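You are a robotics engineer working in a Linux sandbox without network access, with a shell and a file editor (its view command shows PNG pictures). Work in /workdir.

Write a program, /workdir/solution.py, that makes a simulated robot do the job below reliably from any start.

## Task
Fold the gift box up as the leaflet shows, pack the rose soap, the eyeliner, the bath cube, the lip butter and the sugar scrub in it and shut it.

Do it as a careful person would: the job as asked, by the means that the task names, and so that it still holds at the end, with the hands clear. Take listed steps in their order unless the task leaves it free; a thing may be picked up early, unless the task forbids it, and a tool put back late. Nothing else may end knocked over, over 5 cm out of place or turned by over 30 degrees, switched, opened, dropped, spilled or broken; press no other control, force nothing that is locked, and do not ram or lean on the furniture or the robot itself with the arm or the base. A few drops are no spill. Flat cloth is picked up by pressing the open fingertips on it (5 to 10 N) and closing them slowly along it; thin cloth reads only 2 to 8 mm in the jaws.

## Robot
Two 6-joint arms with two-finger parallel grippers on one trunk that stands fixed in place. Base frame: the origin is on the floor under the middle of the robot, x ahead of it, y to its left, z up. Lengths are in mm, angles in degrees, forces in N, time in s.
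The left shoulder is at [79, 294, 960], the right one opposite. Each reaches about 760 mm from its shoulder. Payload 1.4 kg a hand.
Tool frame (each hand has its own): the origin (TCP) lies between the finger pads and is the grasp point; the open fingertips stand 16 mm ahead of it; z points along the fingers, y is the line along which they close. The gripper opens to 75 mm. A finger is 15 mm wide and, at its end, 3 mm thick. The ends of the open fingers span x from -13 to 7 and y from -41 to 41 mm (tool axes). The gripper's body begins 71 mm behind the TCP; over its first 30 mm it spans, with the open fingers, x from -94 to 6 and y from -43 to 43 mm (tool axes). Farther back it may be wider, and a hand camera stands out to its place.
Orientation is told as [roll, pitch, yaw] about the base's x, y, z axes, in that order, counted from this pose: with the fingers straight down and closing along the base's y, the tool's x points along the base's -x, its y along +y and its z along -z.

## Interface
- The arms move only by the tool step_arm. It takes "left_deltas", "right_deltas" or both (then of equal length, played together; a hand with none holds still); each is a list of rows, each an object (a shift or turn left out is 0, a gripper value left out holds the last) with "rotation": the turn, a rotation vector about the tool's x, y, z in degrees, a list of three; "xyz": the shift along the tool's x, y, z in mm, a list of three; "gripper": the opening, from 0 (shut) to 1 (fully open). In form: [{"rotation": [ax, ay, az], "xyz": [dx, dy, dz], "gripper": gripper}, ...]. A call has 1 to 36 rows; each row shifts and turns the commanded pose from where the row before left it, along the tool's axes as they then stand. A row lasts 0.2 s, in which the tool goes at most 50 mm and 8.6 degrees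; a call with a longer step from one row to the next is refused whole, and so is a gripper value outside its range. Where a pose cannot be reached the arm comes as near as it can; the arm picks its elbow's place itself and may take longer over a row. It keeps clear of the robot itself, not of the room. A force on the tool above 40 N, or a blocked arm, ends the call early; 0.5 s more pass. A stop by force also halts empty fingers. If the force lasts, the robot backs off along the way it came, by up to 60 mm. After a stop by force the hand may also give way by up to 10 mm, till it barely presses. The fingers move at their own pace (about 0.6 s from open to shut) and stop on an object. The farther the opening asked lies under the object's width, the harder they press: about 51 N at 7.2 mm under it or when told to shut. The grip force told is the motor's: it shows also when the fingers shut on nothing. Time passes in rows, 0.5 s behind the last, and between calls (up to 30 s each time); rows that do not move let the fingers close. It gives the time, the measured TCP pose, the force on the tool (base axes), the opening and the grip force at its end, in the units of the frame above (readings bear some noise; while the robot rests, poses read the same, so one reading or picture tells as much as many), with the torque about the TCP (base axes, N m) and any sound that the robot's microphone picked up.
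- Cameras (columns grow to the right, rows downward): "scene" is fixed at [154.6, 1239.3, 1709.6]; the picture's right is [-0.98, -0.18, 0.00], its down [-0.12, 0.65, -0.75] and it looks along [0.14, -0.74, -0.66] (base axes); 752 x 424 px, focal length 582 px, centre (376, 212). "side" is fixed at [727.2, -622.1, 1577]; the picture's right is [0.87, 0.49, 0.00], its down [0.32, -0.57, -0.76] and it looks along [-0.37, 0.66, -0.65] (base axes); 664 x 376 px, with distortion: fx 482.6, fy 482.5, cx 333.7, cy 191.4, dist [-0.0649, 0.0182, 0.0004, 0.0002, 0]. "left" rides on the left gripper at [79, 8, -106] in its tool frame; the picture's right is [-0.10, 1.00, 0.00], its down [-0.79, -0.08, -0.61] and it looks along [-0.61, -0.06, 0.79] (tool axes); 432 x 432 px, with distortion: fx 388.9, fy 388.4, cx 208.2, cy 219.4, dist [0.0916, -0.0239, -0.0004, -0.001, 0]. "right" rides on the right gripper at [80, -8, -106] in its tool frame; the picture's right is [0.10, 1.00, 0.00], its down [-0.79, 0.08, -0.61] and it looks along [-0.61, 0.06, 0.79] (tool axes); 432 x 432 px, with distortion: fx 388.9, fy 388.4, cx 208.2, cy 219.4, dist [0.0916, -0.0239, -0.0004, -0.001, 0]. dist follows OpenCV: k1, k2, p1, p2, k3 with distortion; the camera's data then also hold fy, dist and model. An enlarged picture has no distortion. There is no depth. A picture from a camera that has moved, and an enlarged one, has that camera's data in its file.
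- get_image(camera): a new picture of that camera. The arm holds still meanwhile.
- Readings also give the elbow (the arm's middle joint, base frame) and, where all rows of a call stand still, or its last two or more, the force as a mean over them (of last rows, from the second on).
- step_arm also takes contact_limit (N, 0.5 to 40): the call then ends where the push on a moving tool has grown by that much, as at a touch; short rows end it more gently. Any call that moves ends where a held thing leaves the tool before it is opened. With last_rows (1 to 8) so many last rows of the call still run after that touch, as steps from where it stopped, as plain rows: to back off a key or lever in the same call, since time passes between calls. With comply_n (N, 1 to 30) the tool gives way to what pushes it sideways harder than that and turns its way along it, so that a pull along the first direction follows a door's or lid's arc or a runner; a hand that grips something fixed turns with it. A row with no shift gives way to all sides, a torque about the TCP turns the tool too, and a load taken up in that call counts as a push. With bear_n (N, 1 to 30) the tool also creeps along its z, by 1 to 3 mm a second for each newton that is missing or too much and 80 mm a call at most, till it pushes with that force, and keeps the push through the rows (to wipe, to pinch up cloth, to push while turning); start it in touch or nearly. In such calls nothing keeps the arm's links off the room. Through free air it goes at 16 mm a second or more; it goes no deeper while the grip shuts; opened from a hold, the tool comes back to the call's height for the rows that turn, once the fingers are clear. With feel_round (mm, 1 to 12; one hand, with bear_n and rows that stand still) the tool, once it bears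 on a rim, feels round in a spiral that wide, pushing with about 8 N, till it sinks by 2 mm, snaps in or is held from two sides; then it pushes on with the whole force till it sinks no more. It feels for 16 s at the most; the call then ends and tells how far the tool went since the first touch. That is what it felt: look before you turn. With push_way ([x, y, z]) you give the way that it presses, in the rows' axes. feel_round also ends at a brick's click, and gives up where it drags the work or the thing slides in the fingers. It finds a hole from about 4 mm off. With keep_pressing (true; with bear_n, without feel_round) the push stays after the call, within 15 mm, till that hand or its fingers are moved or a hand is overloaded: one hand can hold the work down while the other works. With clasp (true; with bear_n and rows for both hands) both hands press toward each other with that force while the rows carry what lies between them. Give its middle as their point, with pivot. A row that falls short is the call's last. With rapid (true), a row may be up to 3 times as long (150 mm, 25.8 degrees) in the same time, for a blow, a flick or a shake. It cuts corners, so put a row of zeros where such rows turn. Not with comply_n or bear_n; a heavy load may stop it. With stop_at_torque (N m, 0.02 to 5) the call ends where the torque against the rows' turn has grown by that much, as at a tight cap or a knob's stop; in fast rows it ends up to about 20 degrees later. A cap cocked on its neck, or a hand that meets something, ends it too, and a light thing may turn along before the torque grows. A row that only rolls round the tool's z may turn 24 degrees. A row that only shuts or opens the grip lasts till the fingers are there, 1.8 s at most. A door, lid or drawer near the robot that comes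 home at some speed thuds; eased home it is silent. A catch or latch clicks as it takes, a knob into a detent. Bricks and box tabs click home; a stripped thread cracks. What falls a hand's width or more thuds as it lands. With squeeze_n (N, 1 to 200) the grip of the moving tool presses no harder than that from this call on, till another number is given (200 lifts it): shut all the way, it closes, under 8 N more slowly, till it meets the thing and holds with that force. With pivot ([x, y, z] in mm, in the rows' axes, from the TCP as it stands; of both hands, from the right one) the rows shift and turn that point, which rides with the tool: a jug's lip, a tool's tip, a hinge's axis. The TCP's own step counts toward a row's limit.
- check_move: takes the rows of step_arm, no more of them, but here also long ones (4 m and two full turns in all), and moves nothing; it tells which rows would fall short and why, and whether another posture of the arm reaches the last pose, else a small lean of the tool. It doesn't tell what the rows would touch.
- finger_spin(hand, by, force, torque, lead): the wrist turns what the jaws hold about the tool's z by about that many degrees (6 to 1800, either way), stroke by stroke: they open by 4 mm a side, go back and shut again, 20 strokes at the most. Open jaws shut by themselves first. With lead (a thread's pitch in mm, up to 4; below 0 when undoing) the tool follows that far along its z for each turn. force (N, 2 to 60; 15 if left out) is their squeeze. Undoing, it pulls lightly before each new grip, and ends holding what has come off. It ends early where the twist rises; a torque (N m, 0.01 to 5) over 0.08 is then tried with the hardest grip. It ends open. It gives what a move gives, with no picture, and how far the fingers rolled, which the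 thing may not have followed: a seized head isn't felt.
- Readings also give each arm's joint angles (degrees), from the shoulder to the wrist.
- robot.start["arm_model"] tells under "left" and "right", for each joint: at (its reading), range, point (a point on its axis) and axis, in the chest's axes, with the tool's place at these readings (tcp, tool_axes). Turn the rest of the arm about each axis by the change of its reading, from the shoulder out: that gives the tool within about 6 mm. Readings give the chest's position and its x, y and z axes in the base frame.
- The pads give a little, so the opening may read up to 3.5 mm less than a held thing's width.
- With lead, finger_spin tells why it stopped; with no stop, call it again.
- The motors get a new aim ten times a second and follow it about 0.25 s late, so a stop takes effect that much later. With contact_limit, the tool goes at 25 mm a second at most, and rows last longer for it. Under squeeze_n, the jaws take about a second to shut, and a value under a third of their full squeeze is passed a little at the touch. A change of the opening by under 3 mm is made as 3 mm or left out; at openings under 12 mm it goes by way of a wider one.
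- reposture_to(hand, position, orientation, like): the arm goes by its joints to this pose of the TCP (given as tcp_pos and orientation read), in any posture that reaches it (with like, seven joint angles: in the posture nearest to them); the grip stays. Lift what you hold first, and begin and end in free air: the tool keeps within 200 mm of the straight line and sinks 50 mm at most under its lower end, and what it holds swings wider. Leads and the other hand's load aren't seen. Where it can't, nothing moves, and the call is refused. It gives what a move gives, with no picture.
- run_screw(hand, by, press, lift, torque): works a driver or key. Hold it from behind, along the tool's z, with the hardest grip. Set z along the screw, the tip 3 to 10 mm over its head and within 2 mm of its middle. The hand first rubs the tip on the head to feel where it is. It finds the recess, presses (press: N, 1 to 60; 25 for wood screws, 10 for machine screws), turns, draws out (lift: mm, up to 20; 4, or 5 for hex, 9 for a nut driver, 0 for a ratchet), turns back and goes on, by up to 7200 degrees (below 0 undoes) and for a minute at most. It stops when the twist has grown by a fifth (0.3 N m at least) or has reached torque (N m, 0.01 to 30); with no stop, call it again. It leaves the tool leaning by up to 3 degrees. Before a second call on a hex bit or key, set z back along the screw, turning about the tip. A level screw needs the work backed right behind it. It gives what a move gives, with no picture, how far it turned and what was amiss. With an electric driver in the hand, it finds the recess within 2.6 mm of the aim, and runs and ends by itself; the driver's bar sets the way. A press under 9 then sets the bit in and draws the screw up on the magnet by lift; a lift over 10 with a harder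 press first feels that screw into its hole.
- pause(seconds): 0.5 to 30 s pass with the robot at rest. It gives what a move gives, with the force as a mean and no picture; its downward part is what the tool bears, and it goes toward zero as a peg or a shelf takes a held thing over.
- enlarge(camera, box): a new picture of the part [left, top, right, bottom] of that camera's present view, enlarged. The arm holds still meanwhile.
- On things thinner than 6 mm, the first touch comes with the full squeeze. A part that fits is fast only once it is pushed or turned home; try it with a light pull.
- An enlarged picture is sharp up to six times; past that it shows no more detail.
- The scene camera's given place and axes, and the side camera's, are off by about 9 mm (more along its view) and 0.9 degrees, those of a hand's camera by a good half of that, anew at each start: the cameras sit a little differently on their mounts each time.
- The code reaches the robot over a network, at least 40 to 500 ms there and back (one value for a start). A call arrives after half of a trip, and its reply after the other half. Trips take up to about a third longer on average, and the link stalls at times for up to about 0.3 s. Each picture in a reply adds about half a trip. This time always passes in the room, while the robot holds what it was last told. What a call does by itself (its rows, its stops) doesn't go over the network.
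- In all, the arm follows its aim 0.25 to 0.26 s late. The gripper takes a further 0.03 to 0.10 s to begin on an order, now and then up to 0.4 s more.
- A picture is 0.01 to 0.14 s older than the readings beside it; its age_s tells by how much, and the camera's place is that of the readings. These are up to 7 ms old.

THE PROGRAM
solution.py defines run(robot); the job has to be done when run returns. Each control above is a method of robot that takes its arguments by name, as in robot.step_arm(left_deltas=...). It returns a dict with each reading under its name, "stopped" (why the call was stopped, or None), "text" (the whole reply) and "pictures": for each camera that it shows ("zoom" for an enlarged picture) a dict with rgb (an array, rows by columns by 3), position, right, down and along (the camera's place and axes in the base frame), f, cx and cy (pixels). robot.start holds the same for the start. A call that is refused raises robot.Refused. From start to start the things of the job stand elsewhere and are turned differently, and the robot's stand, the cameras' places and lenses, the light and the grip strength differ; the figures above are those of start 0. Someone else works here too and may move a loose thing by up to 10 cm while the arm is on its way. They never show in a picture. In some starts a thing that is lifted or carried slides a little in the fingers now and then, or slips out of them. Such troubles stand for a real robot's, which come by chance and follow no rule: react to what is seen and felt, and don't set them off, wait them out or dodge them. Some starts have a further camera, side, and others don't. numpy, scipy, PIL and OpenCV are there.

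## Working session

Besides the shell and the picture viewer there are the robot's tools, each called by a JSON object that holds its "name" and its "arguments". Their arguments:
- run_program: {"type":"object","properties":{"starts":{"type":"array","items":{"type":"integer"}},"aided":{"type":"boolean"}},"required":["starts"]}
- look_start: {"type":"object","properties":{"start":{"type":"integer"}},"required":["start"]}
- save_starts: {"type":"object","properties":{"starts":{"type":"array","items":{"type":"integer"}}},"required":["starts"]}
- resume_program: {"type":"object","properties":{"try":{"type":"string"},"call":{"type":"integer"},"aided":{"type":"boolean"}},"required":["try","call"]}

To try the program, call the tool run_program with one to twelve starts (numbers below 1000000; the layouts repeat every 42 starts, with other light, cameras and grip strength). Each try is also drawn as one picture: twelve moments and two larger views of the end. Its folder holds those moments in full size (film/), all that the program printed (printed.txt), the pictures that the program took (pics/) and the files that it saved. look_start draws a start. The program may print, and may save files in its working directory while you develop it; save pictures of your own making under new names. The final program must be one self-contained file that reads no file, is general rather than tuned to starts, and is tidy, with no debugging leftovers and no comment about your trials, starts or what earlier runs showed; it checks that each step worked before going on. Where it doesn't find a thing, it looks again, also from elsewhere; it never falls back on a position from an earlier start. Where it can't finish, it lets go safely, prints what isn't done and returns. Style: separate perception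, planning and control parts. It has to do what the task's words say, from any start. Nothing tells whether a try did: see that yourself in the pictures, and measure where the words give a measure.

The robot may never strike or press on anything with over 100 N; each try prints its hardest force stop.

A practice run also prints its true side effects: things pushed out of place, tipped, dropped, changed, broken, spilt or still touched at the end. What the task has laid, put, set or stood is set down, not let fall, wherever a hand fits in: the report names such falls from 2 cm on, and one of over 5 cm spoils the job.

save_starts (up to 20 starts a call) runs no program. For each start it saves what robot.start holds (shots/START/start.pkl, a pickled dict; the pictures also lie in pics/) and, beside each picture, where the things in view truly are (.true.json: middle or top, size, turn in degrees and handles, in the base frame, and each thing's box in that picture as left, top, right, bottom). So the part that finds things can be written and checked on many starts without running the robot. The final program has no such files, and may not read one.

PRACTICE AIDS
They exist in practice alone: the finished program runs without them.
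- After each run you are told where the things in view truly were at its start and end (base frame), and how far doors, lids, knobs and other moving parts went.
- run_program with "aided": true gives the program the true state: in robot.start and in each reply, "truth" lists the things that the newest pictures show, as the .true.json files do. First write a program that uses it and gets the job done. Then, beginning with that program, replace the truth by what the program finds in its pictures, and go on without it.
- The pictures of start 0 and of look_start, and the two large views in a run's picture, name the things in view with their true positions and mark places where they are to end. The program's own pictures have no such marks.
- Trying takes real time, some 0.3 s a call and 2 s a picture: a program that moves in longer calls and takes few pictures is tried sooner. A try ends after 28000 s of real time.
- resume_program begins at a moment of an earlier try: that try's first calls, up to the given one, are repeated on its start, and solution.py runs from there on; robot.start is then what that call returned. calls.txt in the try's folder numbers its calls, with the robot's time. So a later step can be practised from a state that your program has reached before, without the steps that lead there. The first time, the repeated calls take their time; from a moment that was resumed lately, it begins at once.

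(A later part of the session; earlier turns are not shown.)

```bash
cd /workdir; ls; wc -l src/*.py dev2/*.py
```

```text
dev
dev2
pics
runs
shots
solution.py
src
start0
tmp
   200 src/a_geometry.py
   169 src/b_robot.py
   190 src/c_box.py
   198 src/d_views.py
   194 src/e_belief.py
   155 src/g_paths.py
   191 src/h_folds.py
   143 src/i_pairs.py
   161 src/k_hands.py
    89 src/m_job.py
    63 dev2/common.py
   102 dev2/harness.py
     9 dev2/mk.py
    21 dev2/x1.py
     5 dev2/x2.py
    31 dev2/x3.py
    10 dev2/x4.py
    11 dev2/x5.py
    14 dev2/x6.py
    34 dev2/x7.py
    16 dev2/x8.py
  2006 total
```

```bash
cd /workdir; cat src/a_geometry.py src/b_robot.py src/c_box.py
```

```text
"""Fold the gift box, pack the five gifts and shut it.

The file has five parts: geometry, models (robot and box), perception, planning and control.
Lengths are in mm, angles in degrees, forces in N.
"""
import copy
import itertools
import re
from dataclasses import dataclass, field, replace

import cv2
import numpy as np
from scipy import ndimage, spatial

# ======================================================================================
# Geometry
# ======================================================================================

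X, Y, UP = np.eye(3)
TABLE_Z = 740.0


def unit(v):
    v = np.asarray(v, float)
    return v / np.linalg.norm(v, axis=-1, keepdims=True)


def cross(a, b):
    return np.array([a[1] * b[2] - a[2] * b[1], a[2] * b[0] - a[0] * b[2], a[0] * b[1] - a[1] * b[0]])


def sind(angle):
    return np.sin(np.radians(angle))


def cosd(angle):
    return np.cos(np.radians(angle))


def wrap(angle, period=360.0):
    return (angle + period / 2) % period - period / 2


def turn(vector):
    """Rotation matrix of a rotation vector."""
    return cv2.Rodrigues(np.radians(np.asarray(vector, float)))[0]


def turn_vector(rotation):
    return np.degrees(cv2.Rodrigues(np.ascontiguousarray(rotation))[0].ravel())


def heading(angle):
    return np.array([cosd(angle), sind(angle), 0.0])


def bearing(v):
    return np.degrees(np.arctan2(v[1], v[0]))


def flat(p, z=0.0):
    return np.array([p[0], p[1], z], float)


def polygon_planes(polygon):
    """Outward normals and offsets of the sides of a convex polygon."""
    polygon = np.asarray(polygon, float)
    step = np.roll(polygon, -1, 0) - polygon
    normals = unit(np.stack([step[:, 1], -step[:, 0]], 1))
    normals *= np.sign(((polygon - polygon.mean(0)) * normals).sum(1))[:, None]
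    return normals, (normals * polygon).sum(1)


def sample_image(image, pixels):
    """Bilinear values of an image at pixel places of any shape."""
    places = np.asarray(pixels, np.float32).reshape(-1, 2)
    count = len(places)
    places = np.pad(places, ((0, -count % 1024 + 1024 * (count == 0)), (0, 0))).reshape(-1, 1024, 2)
    values = cv2.remap(image, places, None, cv2.INTER_LINEAR, borderMode=cv2.BORDER_REPLICATE)
    return values.reshape(-1, *image.shape[2:])[:count].reshape(np.shape(pixels)[:-1] + image.shape[2:])


def grid(centre, reach, step):
    """All places within `reach` of a centre, `step` apart on each axis."""
    return np.array(list(itertools.product(*[c + s * np.arange(-round(r / s), round(r / s) + 1)
                                             for c, r, s in zip(centre, reach, step)])))


def put(points, places):
    """Points, given in a thing's own axes, for each of its places (x, y, yaw): places x points x 3."""
    places = np.asarray(places, float)[..., None, :]
    c, s = cosd(places[..., 2]), sind(places[..., 2])
    x, y, z = np.asarray(points, float).T
    return np.stack([places[..., 0] + c * x - s * y, places[..., 1] + s * x + c * y, z + 0 * c], -1)


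def beyond_box(points, low, high):
    """Distance of points to an axis-parallel box, negative inside."""
    out = np.maximum(low - points, points - high)
    return np.linalg.norm(np.maximum(out, 0), axis=-1) + np.minimum(out.max(-1), 0)


@dataclass(frozen=True, eq=False)
class Pose:
    """A hand's pose: the point between its fingertips and its axes (z along the fingers, y across the jaws)."""
    point: np.ndarray
    axes: np.ndarray

    @classmethod
    def placing(cls, local, at, axes):
        """The pose that brings a point of the hand to a place."""
        return cls(at - axes @ local, axes)

    def at(self, local):
        return self.point + self.axes @ local

    def shifted(self, shift):
        return Pose(self.point + shift, self.axes)

    def backed(self, distance):
        return self.shifted(-distance * self.axes[:, 2])

    def turned(self, vector, about):
        rotation = turn(vector)
        return Pose(about + rotation @ (self.point - about), rotation @ self.axes)

    def gap(self, other):
        """Distance and angle to another pose."""
        return np.linalg.norm(other.point - self.point), np.linalg.norm(turn_vector(self.axes.T @ other.axes))

    def toward(self, other, share):
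        return Pose(self.point + share * (other.point - self.point),
                    self.axes @ turn(share * turn_vector(self.axes.T @ other.axes)))


def hand_axes(across, tilt=0.0, lean=0.0, flip=1):
    """Axes of a hand that points down and closes along `across`.

    `tilt` swings the wrist away from `across`, `lean` swings it toward the hand's camera,
    and `flip` (1 or -1) picks the side on which the camera stands.
    """
    y = flip * across
    upright = np.stack([cross(y, -UP), y, -UP], 1)
    return turn(cross(across, UP) * tilt) @ upright @ turn(-Y * lean)


@dataclass(frozen=True, eq=False)
class Camera:
    """A pinhole camera; the columns of `axes` are its right, down and along directions."""
    position: np.ndarray
    axes: np.ndarray
    focal: np.ndarray
    centre: np.ndarray
    dist: np.ndarray
    size: np.ndarray

    @classmethod
    def of(cls, picture):
        axes = np.stack([picture[k] for k in ("right", "down", "along")], 1).astype(float)
        u, _, vt = np.linalg.svd(axes)
        return cls(np.array(picture["position"], float), u @ vt,
                   np.array([picture["f"], picture.get("fy", picture["f"])], float),
                   np.array([picture["cx"], picture["cy"]], float),
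                   np.array(picture.get("dist", np.zeros(5)), float),
                   np.array(picture["rgb"].shape[1::-1]))

    def placed(self, position, axes):
        return replace(self, position=position, axes=axes)

    def nudged(self, change):
        """The camera shifted and turned by six numbers in its own axes."""
        return self.placed(self.position + self.axes @ change[:3], self.axes @ turn(change[3:]))

    def depth(self, points):
        return (points - self.position) @ self.axes[:, 2]

    def project(self, points):
        local = (points - self.position) @ self.axes
        xy = local[..., :2] / np.maximum(local[..., 2:], 1.0)
        if self.dist.any():
            k1, k2, p1, p2, k3 = self.dist
            x, y = xy[..., 0], xy[..., 1]
            r2 = np.minimum(x * x + y * y, 1.5)
            gain = 1 + r2 * (k1 + r2 * (k2 + r2 * k3))
            xy = np.stack([x * gain + 2 * p1 * x * y + p2 * (r2 + 2 * x * x),
                           y * gain + p1 * (r2 + 2 * y * y) + 2 * p2 * x * y], -1)
        return xy * self.focal + self.centre

    def rays(self, pixels):
        pixels = np.asarray(pixels, float)
        matrix = np.array([[self.focal[0], 0, self.centre[0]], [0, self.focal[1], self.centre[1]], [0, 0, 1]])
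        xy = cv2.undistortPoints(pixels.reshape(-1, 1, 2), matrix, self.dist).reshape(pixels.shape)
        return np.concatenate([xy, np.ones_like(xy[..., :1])], -1) @ self.axes.T

    def on_level(self, pixels, z):
        rays = self.rays(pixels)
        return self.position + rays * ((z - self.position[2]) / np.minimum(rays[..., 2:], -1e-3))

    def shows(self, pixels, border=2.0):
        return ((pixels > border) & (pixels < self.size - 1 - border)).all(-1)


# ======================================================================================
# Models: the robot
# ======================================================================================
# An arm is described in its zero posture, with the upper arm upright and the hand pointing ahead.

SIGN = {"left": 1, "right": -1}
OTHER = {"left": "right", "right": "left"}
JAWS = 75.0
TIP_AHEAD = 16.0
ZERO_JOINTS = np.array([0.0, 0.0, 90.0, 0.0, 90.0, 0.0])
JOINT_LOW = np.array([-148.0, -88.0, 22.0, -88.0, 2.0, -118.0])
JOINT_HIGH = np.array([173.0, 118.0, 175.0, 88.0, 178.0, 118.0])
JOINT_POINTS = np.array([[60, 0, -40.9], [80, 0, 0], [80, 0, 264], [325, 0, 324], [399, 0, 363.5], [434.3, 0, 324]])
JOINT_AXES = {side: np.array([[0, 0, -s], Y, Y, Y, [0, 0, s], [-s, 0, 0]], float) for side, s in SIGN.items()}
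ZERO_HAND = Pose(np.array([565.3 + TIP_AHEAD, 0.0, 280.0]), np.array([[0.0, 0, 1], [0, 1, 0], [-1, 0, 0]]))
SHOULDER = {side: np.array([60.0, 300.0 * s, 960.0]) for side, s in SIGN.items()}
LENS = {side: np.array([79.5, 8.0 * s, -122.0]) for side, s in SIGN.items()}
LENS_ALONG = {side: unit([-0.61, -0.06 * s, 0.79]) for side, s in SIGN.items()}
MASSES = ((1, (80, 0, 132), 1.3), (2, (200, 0, 320), 1.0), (3, (380, 0, 350), 0.46), (4, (420, 0, 324), 0.35),
          (5, (495, 0, 322), 1.1))
MOTOR_GIVE = np.degrees(1 / np.array([300.0, 350.0, 300.0, 20.0, 10.0, 13.0]))  # degrees for each N m
GEAR_GIVE = np.array([0.12, 0.04, 0.07, 0.45, 0.57, 0.31])  # the part that the readings don't show
_SPIN = {side: np.array([np.cross(np.eye(3), a) for a in axes]) for side, axes in JOINT_AXES.items()}


def link_frames(side, joints):
    """Rotation and origin of the six links, for one posture or many."""
    joints = np.asarray(joints, float)
    angles = np.radians(joints - ZERO_JOINTS)[..., None, None]
    turns = np.eye(3) + np.sin(angles) * _SPIN[side] + (1 - np.cos(angles)) * (_SPIN[side] @ _SPIN[side])
    rotation, origin = np.eye(3), SHOULDER[side] * [0, 1, 1]
    rotations, origins = [], []
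    for i, point in enumerate(JOINT_POINTS):
        turned = rotation @ turns[..., i, :, :]
        rotation, origin = turned, origin + (rotation - turned) @ point
        rotations.append(rotation)
        origins.append(origin)
    return np.stack(rotations, -3), np.stack(origins, -2)


def hand_pose(side, joints):
    rotations, origins = link_frames(side, joints)
    return Pose(origins[5] + rotations[5] @ ZERO_HAND.point, rotations[5] @ ZERO_HAND.axes)


def joint_lines(side, joints):
    """Axis of each joint and a point on it."""
    rotations, origins = link_frames(side, joints)
    return (np.einsum("nij,nj->ni", rotations, JOINT_AXES[side]),
            origins + np.einsum("nij,nj->ni", rotations, JOINT_POINTS))


def joint_torques(side, joints, force, at):
    axes, points = joint_lines(side, joints)
    return (axes * np.cross(at - points, force)).sum(1) / 1000


def sag(side, joints):
    """How far the joints give under the arm's own weight."""
    rotations, origins = link_frames(side, joints)
    return GEAR_GIVE * sum(joint_torques(side, joints, -9.81 * mass * UP, origins[link] + rotations[link] @ centre)
                           * (np.arange(6) <= link) for link, centre, mass in MASSES)


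def solve_joints(side, pose):
    """The joint angles for a pose; beyond the arm's reach they lie outside their range."""
    upper, fore, crook = 264.0, np.hypot(245, 60), np.degrees(np.arctan2(60, 245))
    wrist = pose.at([-44.0, 0.0, -166.3 - TIP_AHEAD]) - SHOULDER[side]
    yaw = bearing(wrist)
    m = turn(-UP * yaw) @ pose.axes @ ZERO_HAND.axes.T
    pitch = np.degrees(np.arctan2(-m[2, 0], m[0, 0]))
    swing = np.degrees(np.arcsin(np.clip(m[1, 0], -1, 1)))
    roll = np.degrees(np.arctan2(-m[1, 2], m[1, 1]))
    ahead, up = np.hypot(wrist[0], wrist[1]) - 20 - 74 * cosd(pitch), wrist[2] + 74 * sind(pitch)
    span = np.clip(np.hypot(ahead, up), 20, upper + fore - 0.01)
    shoulder = np.degrees(np.arctan2(ahead, up) - np.arccos((upper**2 + span**2 - fore**2) / (2 * upper * span)))
    elbow = 180 + crook - np.degrees(np.arccos((upper**2 + fore**2 - span**2) / (2 * upper * fore)))
    elbow -= (np.hypot(ahead, up) - span) / 4
    s = SIGN[side]
    return np.array([-s * yaw, shoulder, elbow, pitch - shoulder - elbow + 90, 90 + s * swing, -s * roll])


def joint_room(joints):
    """How far the tightest joint is from its limit."""
    return np.minimum(joints - JOINT_LOW, JOINT_HIGH - joints).min(-1)


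def _spheres():
    """Rows of link, centre, radius, jaw (-1, 1, or 0 for none) and part."""
    rows = [(0, (60, 0, -55), 48), (1, (80, 0, 0), 55), *[(1, (80, 0, z), 40) for z in (70, 130, 190)],
            (2, (80, 0, 264), 58), (2, (125, 0, 315), 48), *[(2, (x, 0, 324), 36) for x in (185, 230, 275)],
            (3, (325, 0, 324), 48), (3, (360, 0, 360), 38), (3, (399, 0, 392), 45), (4, (408, 0, 324), 40)]
    rows = [(link, centre, radius, 0, 0 if link < 2 else 1) for link, centre, radius in rows]
    body = [((-44, 0, -132), 33), ((85, 0, -128), 25), ((52, 0, -130), 13), ((22, 0, -128), 14)]
    body += [((x, y, -103), 20) for x in (-76, -44, -12) for y in (-26, 0, 26)]
    rows += [(5, ZERO_HAND.at(centre), radius, 0, 2) for centre, radius in body]
    for jaw in (-1, 1):
        for depth, radius, places in ((3, 3, (4, -4)), (14, 4, (3, -6, -14)), (28, 5, (2, -8, -17, -26)),
                                      (44, 7, (0, -12, -24, -37)), (62, 11, (-3, -19, -35, -52)),
                                      (80, 13, (-8, -32, -56, -80))):
            rows += [(5, ZERO_HAND.at([x, jaw * (radius - 1), -depth]), radius, jaw, 4 if depth < 70 else 3)
                     for x in places]
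    return [np.array(column) for column in zip(*rows)]


SPHERE_LINK, SPHERE_CENTRE, RADII, SPHERE_JAW, SPHERE_PART = _spheres()
UPPER_ARM, HAND, FINGERS = SPHERE_PART == 0, SPHERE_PART >= 2, SPHERE_PART == 4


def arm_spheres(side, joints, opening):
    """Centres of the spheres that cover an arm, for one posture or many."""
    rotations, origins = link_frames(side, joints)
    centres = SPHERE_CENTRE + (np.asarray(opening, float)[..., None] * SPHERE_JAW / 2)[..., None] * Y
    return origins[..., SPHERE_LINK, :] + (rotations[..., SPHERE_LINK, :, :] @ centres[..., None])[..., 0]


class ArmModel:
    """An arm as it truly is. Its errors: shift (3) and tilt (2) of its foot, and an offset for each joint.

    Postures are given as the motors read them.
    """
    USUAL_SAG = np.array([0.0, 0.35, 0.45, 0.15, 0.0, 0.0])

    def __init__(self, side, errors):
        self.side, self.offsets = side, errors[5:11]
        self.tilt = turn(flat(errors[3:5]))
        self.shift = errors[:3] + SHOULDER[side] - self.tilt @ SHOULDER[side]

    def _placed(self, points):
        return points @ self.tilt.T + self.shift

    def _joints(self, posture):
        return posture + self.offsets + sag(self.side, posture)

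    def pose(self, posture):
        pose = hand_pose(self.side, self._joints(posture))
        return Pose(self._placed(pose.point), self.tilt @ pose.axes)

    def spheres(self, postures, opening):
        return self._placed(arm_spheres(self.side, postures + self.offsets + self.USUAL_SAG, opening))

    def twists(self, posture):
        """The twist (turn, shift) by which each error moves the hand."""
        axes, points = joint_lines(self.side, self._joints(posture))
        lines = [(X, SHOULDER[self.side]), (Y, SHOULDER[self.side]), *zip(axes @ self.tilt.T, self._placed(points))]
        return [[0, 0, 0, *axis] for axis in np.eye(3)] + [np.radians([*axis, *cross(at, axis)]) for axis, at in lines]

    def posture(self, pose, exact=False):
        joints = solve_joints(self.side, Pose((pose.point - self.shift) @ self.tilt, self.tilt.T @ pose.axes))
        return joints - self.offsets - (sag(self.side, joints) if exact else self.USUAL_SAG)

    def give(self, posture, force, contact):
        """How far beyond a posture the motors must aim so that a point of the hand presses with a force."""
        if not np.any(force):
            return np.zeros(6)
        return (MOTOR_GIVE + GEAR_GIVE) * joint_torques(self.side, posture, force, hand_pose(self.side, posture).at(contact))

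    def stiffness(self, posture):
        """Force for each mm by which the fingertips are aimed under a level that they rest on."""
        torques = np.array([joint_torques(self.side, posture, axis, hand_pose(self.side, posture).point) for axis in np.eye(3)])
        return np.linalg.inv(1000 * torques * np.radians(MOTOR_GIVE + GEAR_GIVE) @ torques.T)[2, 2]


def beyond_trunk(points):
    """Distance to the plate that carries the arms and to the mast on it."""
    plate = beyond_box(points, np.array([-45.0, -450, 850]), np.array([165.0, 450, 893]))
    return np.minimum(plate, np.hypot(points[..., 0] + 50, points[..., 1]) - 45)


# ======================================================================================
# Models: the box
# ======================================================================================
# The flat blank has the axes u (to the box's right) and v (to its back); w is across the card.

CARD = 3.0
FLOOR_Z = TABLE_Z + CARD


@dataclass(frozen=True, eq=False)
class Panel:
    """A convex panel. Its first side is the crease to its parent; `cut` lists its cut edges as polylines."""
    parent: str
    hinge: tuple
    outward: tuple
    outline: tuple
    cut: tuple

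    def mirrored(self, parent):
        def flip(points):
            return tuple((-u, v) for u, v in points)
        return Panel(parent, *flip((self.hinge, self.outward)), flip(self.outline), tuple(map(flip, self.cut)))


def _panels():
    def both(*lines):
        return lines + tuple(tuple((-u, v) for u, v in line) for line in lines)

    def trapezium(a, b):
        return ((-a[0], a[1]), a, b, (-b[0], b[1]))

    def ear(s):
        rim = ((132.7, 84.6 * s), (132.7, 123.5 * s), (122.4, 143.5 * s), (84.4, 143.5 * s), (84.4, 84.6 * s))
        return Panel("right side", (108.0, 83.2 * s), (0, s), ((84.4, 83.2 * s), (132.7, 83.2 * s)) + rim[1:-1], (rim,))

    wing = ((77.6, 145.7), (85.9, 147.7), (94.7, 153.3), (104.6, 164.0), (113.3, 177.8), (122.2, 195.8),
            (122.2, 278.6), (77.6, 296.3))
    right = {
        "side": Panel("base", (81.5, 0.0), (1, 0), ((81.5, -84.6), (81.5, 84.6), (134.6, 84.6), (134.6, -84.6)),
                      (((134.6, -84.6), (134.6, 84.6)),)),
        "front ear": ear(-1), "back ear": ear(1),
        "wing": Panel("lid", (76.8, 237.0), (1, 0), wing[-1:] + wing[:-1], (wing,))}
    panels = {
        "base": Panel(None, (0.0, 0.0), (0, 1), trapezium((81.5, -86.5), (81.5, 86.5)), ()),
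        "front": Panel("base", (0.0, -86.5), (0, -1), trapezium((82.8, -86.5), (82.8, -141.0)),
                       both(((82.8, -88.0), (82.8, -141.0)))),
        "top": Panel("front", (0.0, -139.5), (0, -1), trapezium((79.0, -139.5), (79.0, -146.3)), ()),
        "inner": Panel("top", (0.0, -146.3), (0, -1), trapezium((79.0, -146.3), (76.0, -197.4)),
                       both(((79.0, -146.3), (76.0, -197.4), (63.0, -197.4)), ((60.1, -200.5), (29.5, -200.5)))
                       + (((26.0, -197.4), (-26.0, -197.4)),)),
        "back": Panel("base", (0.0, 86.5), (0, 1), trapezium((81.7, 86.5), (81.7, 139.8)),
                      both(((81.7, 88.0), (81.7, 139.8)))),
        "lid": Panel("back", (0.0, 139.5), (0, 1), trapezium((77.4, 139.5), (77.4, 302.4)), ()),
        "tuck": Panel("lid", (0.0, 302.4), (0, 1), trapezium((72.1, 302.4), (60.5, 347.3)),
                      (((72.1, 304.0), (60.5, 347.3), (-60.5, 347.3), (-72.1, 304.0)),))}
    for name, panel in right.items():
        panels["right " + name] = panel
        panels["left " + name] = panel.mirrored(panel.parent.replace("right", "left"))
    return panels


PANELS = _panels()
NAMES = list(PANELS)
INDEX = {name: i for i, name in enumerate(NAMES)}
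SLOTS = [((s * 26.8, -81.7), (s * 62.5, -81.7), (s * 62.5, -78.0), (s * 26.8, -78.0)) for s in (1, -1)]
_PLANES = [polygon_planes(panel.outline) for panel in PANELS.values()]
SIDE_NORMALS = np.array([np.resize(n, (8, 2)) for n, _ in _PLANES])
SIDE_OFFSETS = np.array([np.resize(d, 8) for _, d in _PLANES])


class Box:
    """The box's state: x, y and yaw of its base, then the angle of each crease."""

    def __init__(self, values):
        self.values = np.array(values, float)
        self.axes = turn(UP * self.values[2])
        self.centre = flat(self.values, TABLE_Z + CARD / 2)
        rotations, origins = [self.axes], [self.centre]
        for name, angle in zip(NAMES[1:], self.values[3:]):
            panel = PANELS[name]
            rotation, origin = rotations[INDEX[panel.parent]], origins[INDEX[panel.parent]]
            hinge = flat(panel.hinge)
            bent = rotation @ turn([panel.outward[1] * angle, -panel.outward[0] * angle, 0])
            rotations.append(bent)
            origins.append(origin + (rotation - bent) @ hinge)
        self.rotations, self.origins = np.array(rotations), np.array(origins)

    @classmethod
    def blank(cls, x, y, yaw):
        return cls([x, y, yaw] + [0] * (len(NAMES) - 1))

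    @staticmethod
    def slot(name):
        return 2 + INDEX[name]

    def __getitem__(self, name):
        return self.values[self.slot(name)]

    @property
    def place(self):
        return self.values[:3]

    def moved(self, place):
        return Box(np.concatenate([place, self.values[3:]]))

    def bent(self, angles):
        values = self.values.copy()
        for name, angle in angles.items():
            values[self.slot(name)] = angle
        return Box(values)

    def at(self, u, v, height=0.0):
        """A point in the base's axes, at a height over the table."""
        return flat(self.centre + self.axes @ [u, v, 0], TABLE_Z + height)

    def local(self, points):
        return (points - flat(self.centre, TABLE_Z)) @ self.axes

    def on(self, name, u, v, w=0.0):
        """Where a point of the flat blank is now."""
        return self.origins[INDEX[name]] + self.rotations[INDEX[name]] @ [u, v, w]

    def carry(self, owners, points):
        return self.origins[owners] + np.einsum("nij,nj->ni", self.rotations[owners], points)

    def in_panels(self, points):
        """Points in the axes of each panel: panels x points x 3."""
        return (points[None] - self.origins[:, None]) @ self.rotations

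    @staticmethod
    def beyond_outline(local):
        """How far points, given for each panel, lie outside its outline."""
        return (local[..., :2] @ SIDE_NORMALS.transpose(0, 2, 1) - SIDE_OFFSETS[:, None]).max(-1)

    def distances(self, points):
        """Distance of points to each panel: panels x points."""
        local = self.in_panels(points)
        return np.hypot(np.maximum(self.beyond_outline(local), 0), local[..., 2]) - CARD / 2

    def crossings(self, eye, points, slack=0.0):
        """Where the rays from `eye` through points meet each panel, in mm behind the points (inf: not at all)."""
        start = self.in_panels(eye[None])
        way = self.in_panels(points) - start
        share = -start[..., 2] / np.where(np.abs(way[..., 2]) < 1e-6, 1e-6, way[..., 2])
        hit = (self.beyond_outline(start + way * share[..., None]) < slack) & (share > 0)
        return np.where(hit, (share - 1) * np.linalg.norm(points - eye, axis=1), np.inf)

    def corners(self, names=NAMES):
        return np.array([self.on(name, u, v) for name in names for u, v in PANELS[name].outline])


# ======================================================================================
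# Models: the other things on the table
# ======================================================================================

LEAFLET_SLOPE = np.array([cosd(60), 0.0, sind(60)])
LEAFLET = np.array([TABLE_Z * UP + s * 203 * Y + h * 293 * LEAFLET_SLOPE for s, h in ((-1, 0), (1, 0), (1, 1), (-1, 1))])


def beyond_leaflet(points, place):
    """Distance to the wedge that the leaflet's stand fills."""
    local = (points - flat(place, TABLE_Z)) @ turn(UP * place[2])
    depth, width, _ = LEAFLET[2]
    return np.max([local @ cross(LEAFLET_SLOPE, Y), local[..., 0] - depth - 15, np.abs(local[..., 1]) - width], 0)


@dataclass(eq=False)
class Gift:
    """A gift: its size and hue, and once it is found its place (x, y, yaw) and the level that it lies on."""
    name: str
    size: tuple
    round: bool
    hue: float
    place: np.ndarray = None
    level: float = TABLE_Z

    def distance(self, points):
        local = (points - flat(self.place, self.level)) @ turn(UP * self.place[2])
        if self.round:
            local = np.stack([np.hypot(local[..., 0], local[..., 1]), 0 * local[..., 0], local[..., 2]], -1)
        high = np.multiply(self.size, [0.5, 0.5, 1])
        return beyond_box(local, high * [-1, -1, 0], high)


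def all_gifts():
    return [Gift("rose soap", (60, 40, 20), False, 350), Gift("eyeliner", (75, 20, 18), False, None),
            Gift("bath cube", (40, 36, 20), False, 150), Gift("lip butter", (38, 38, 19), True, 50),
            Gift("sugar scrub", (42, 42, 20), True, 215)]
```

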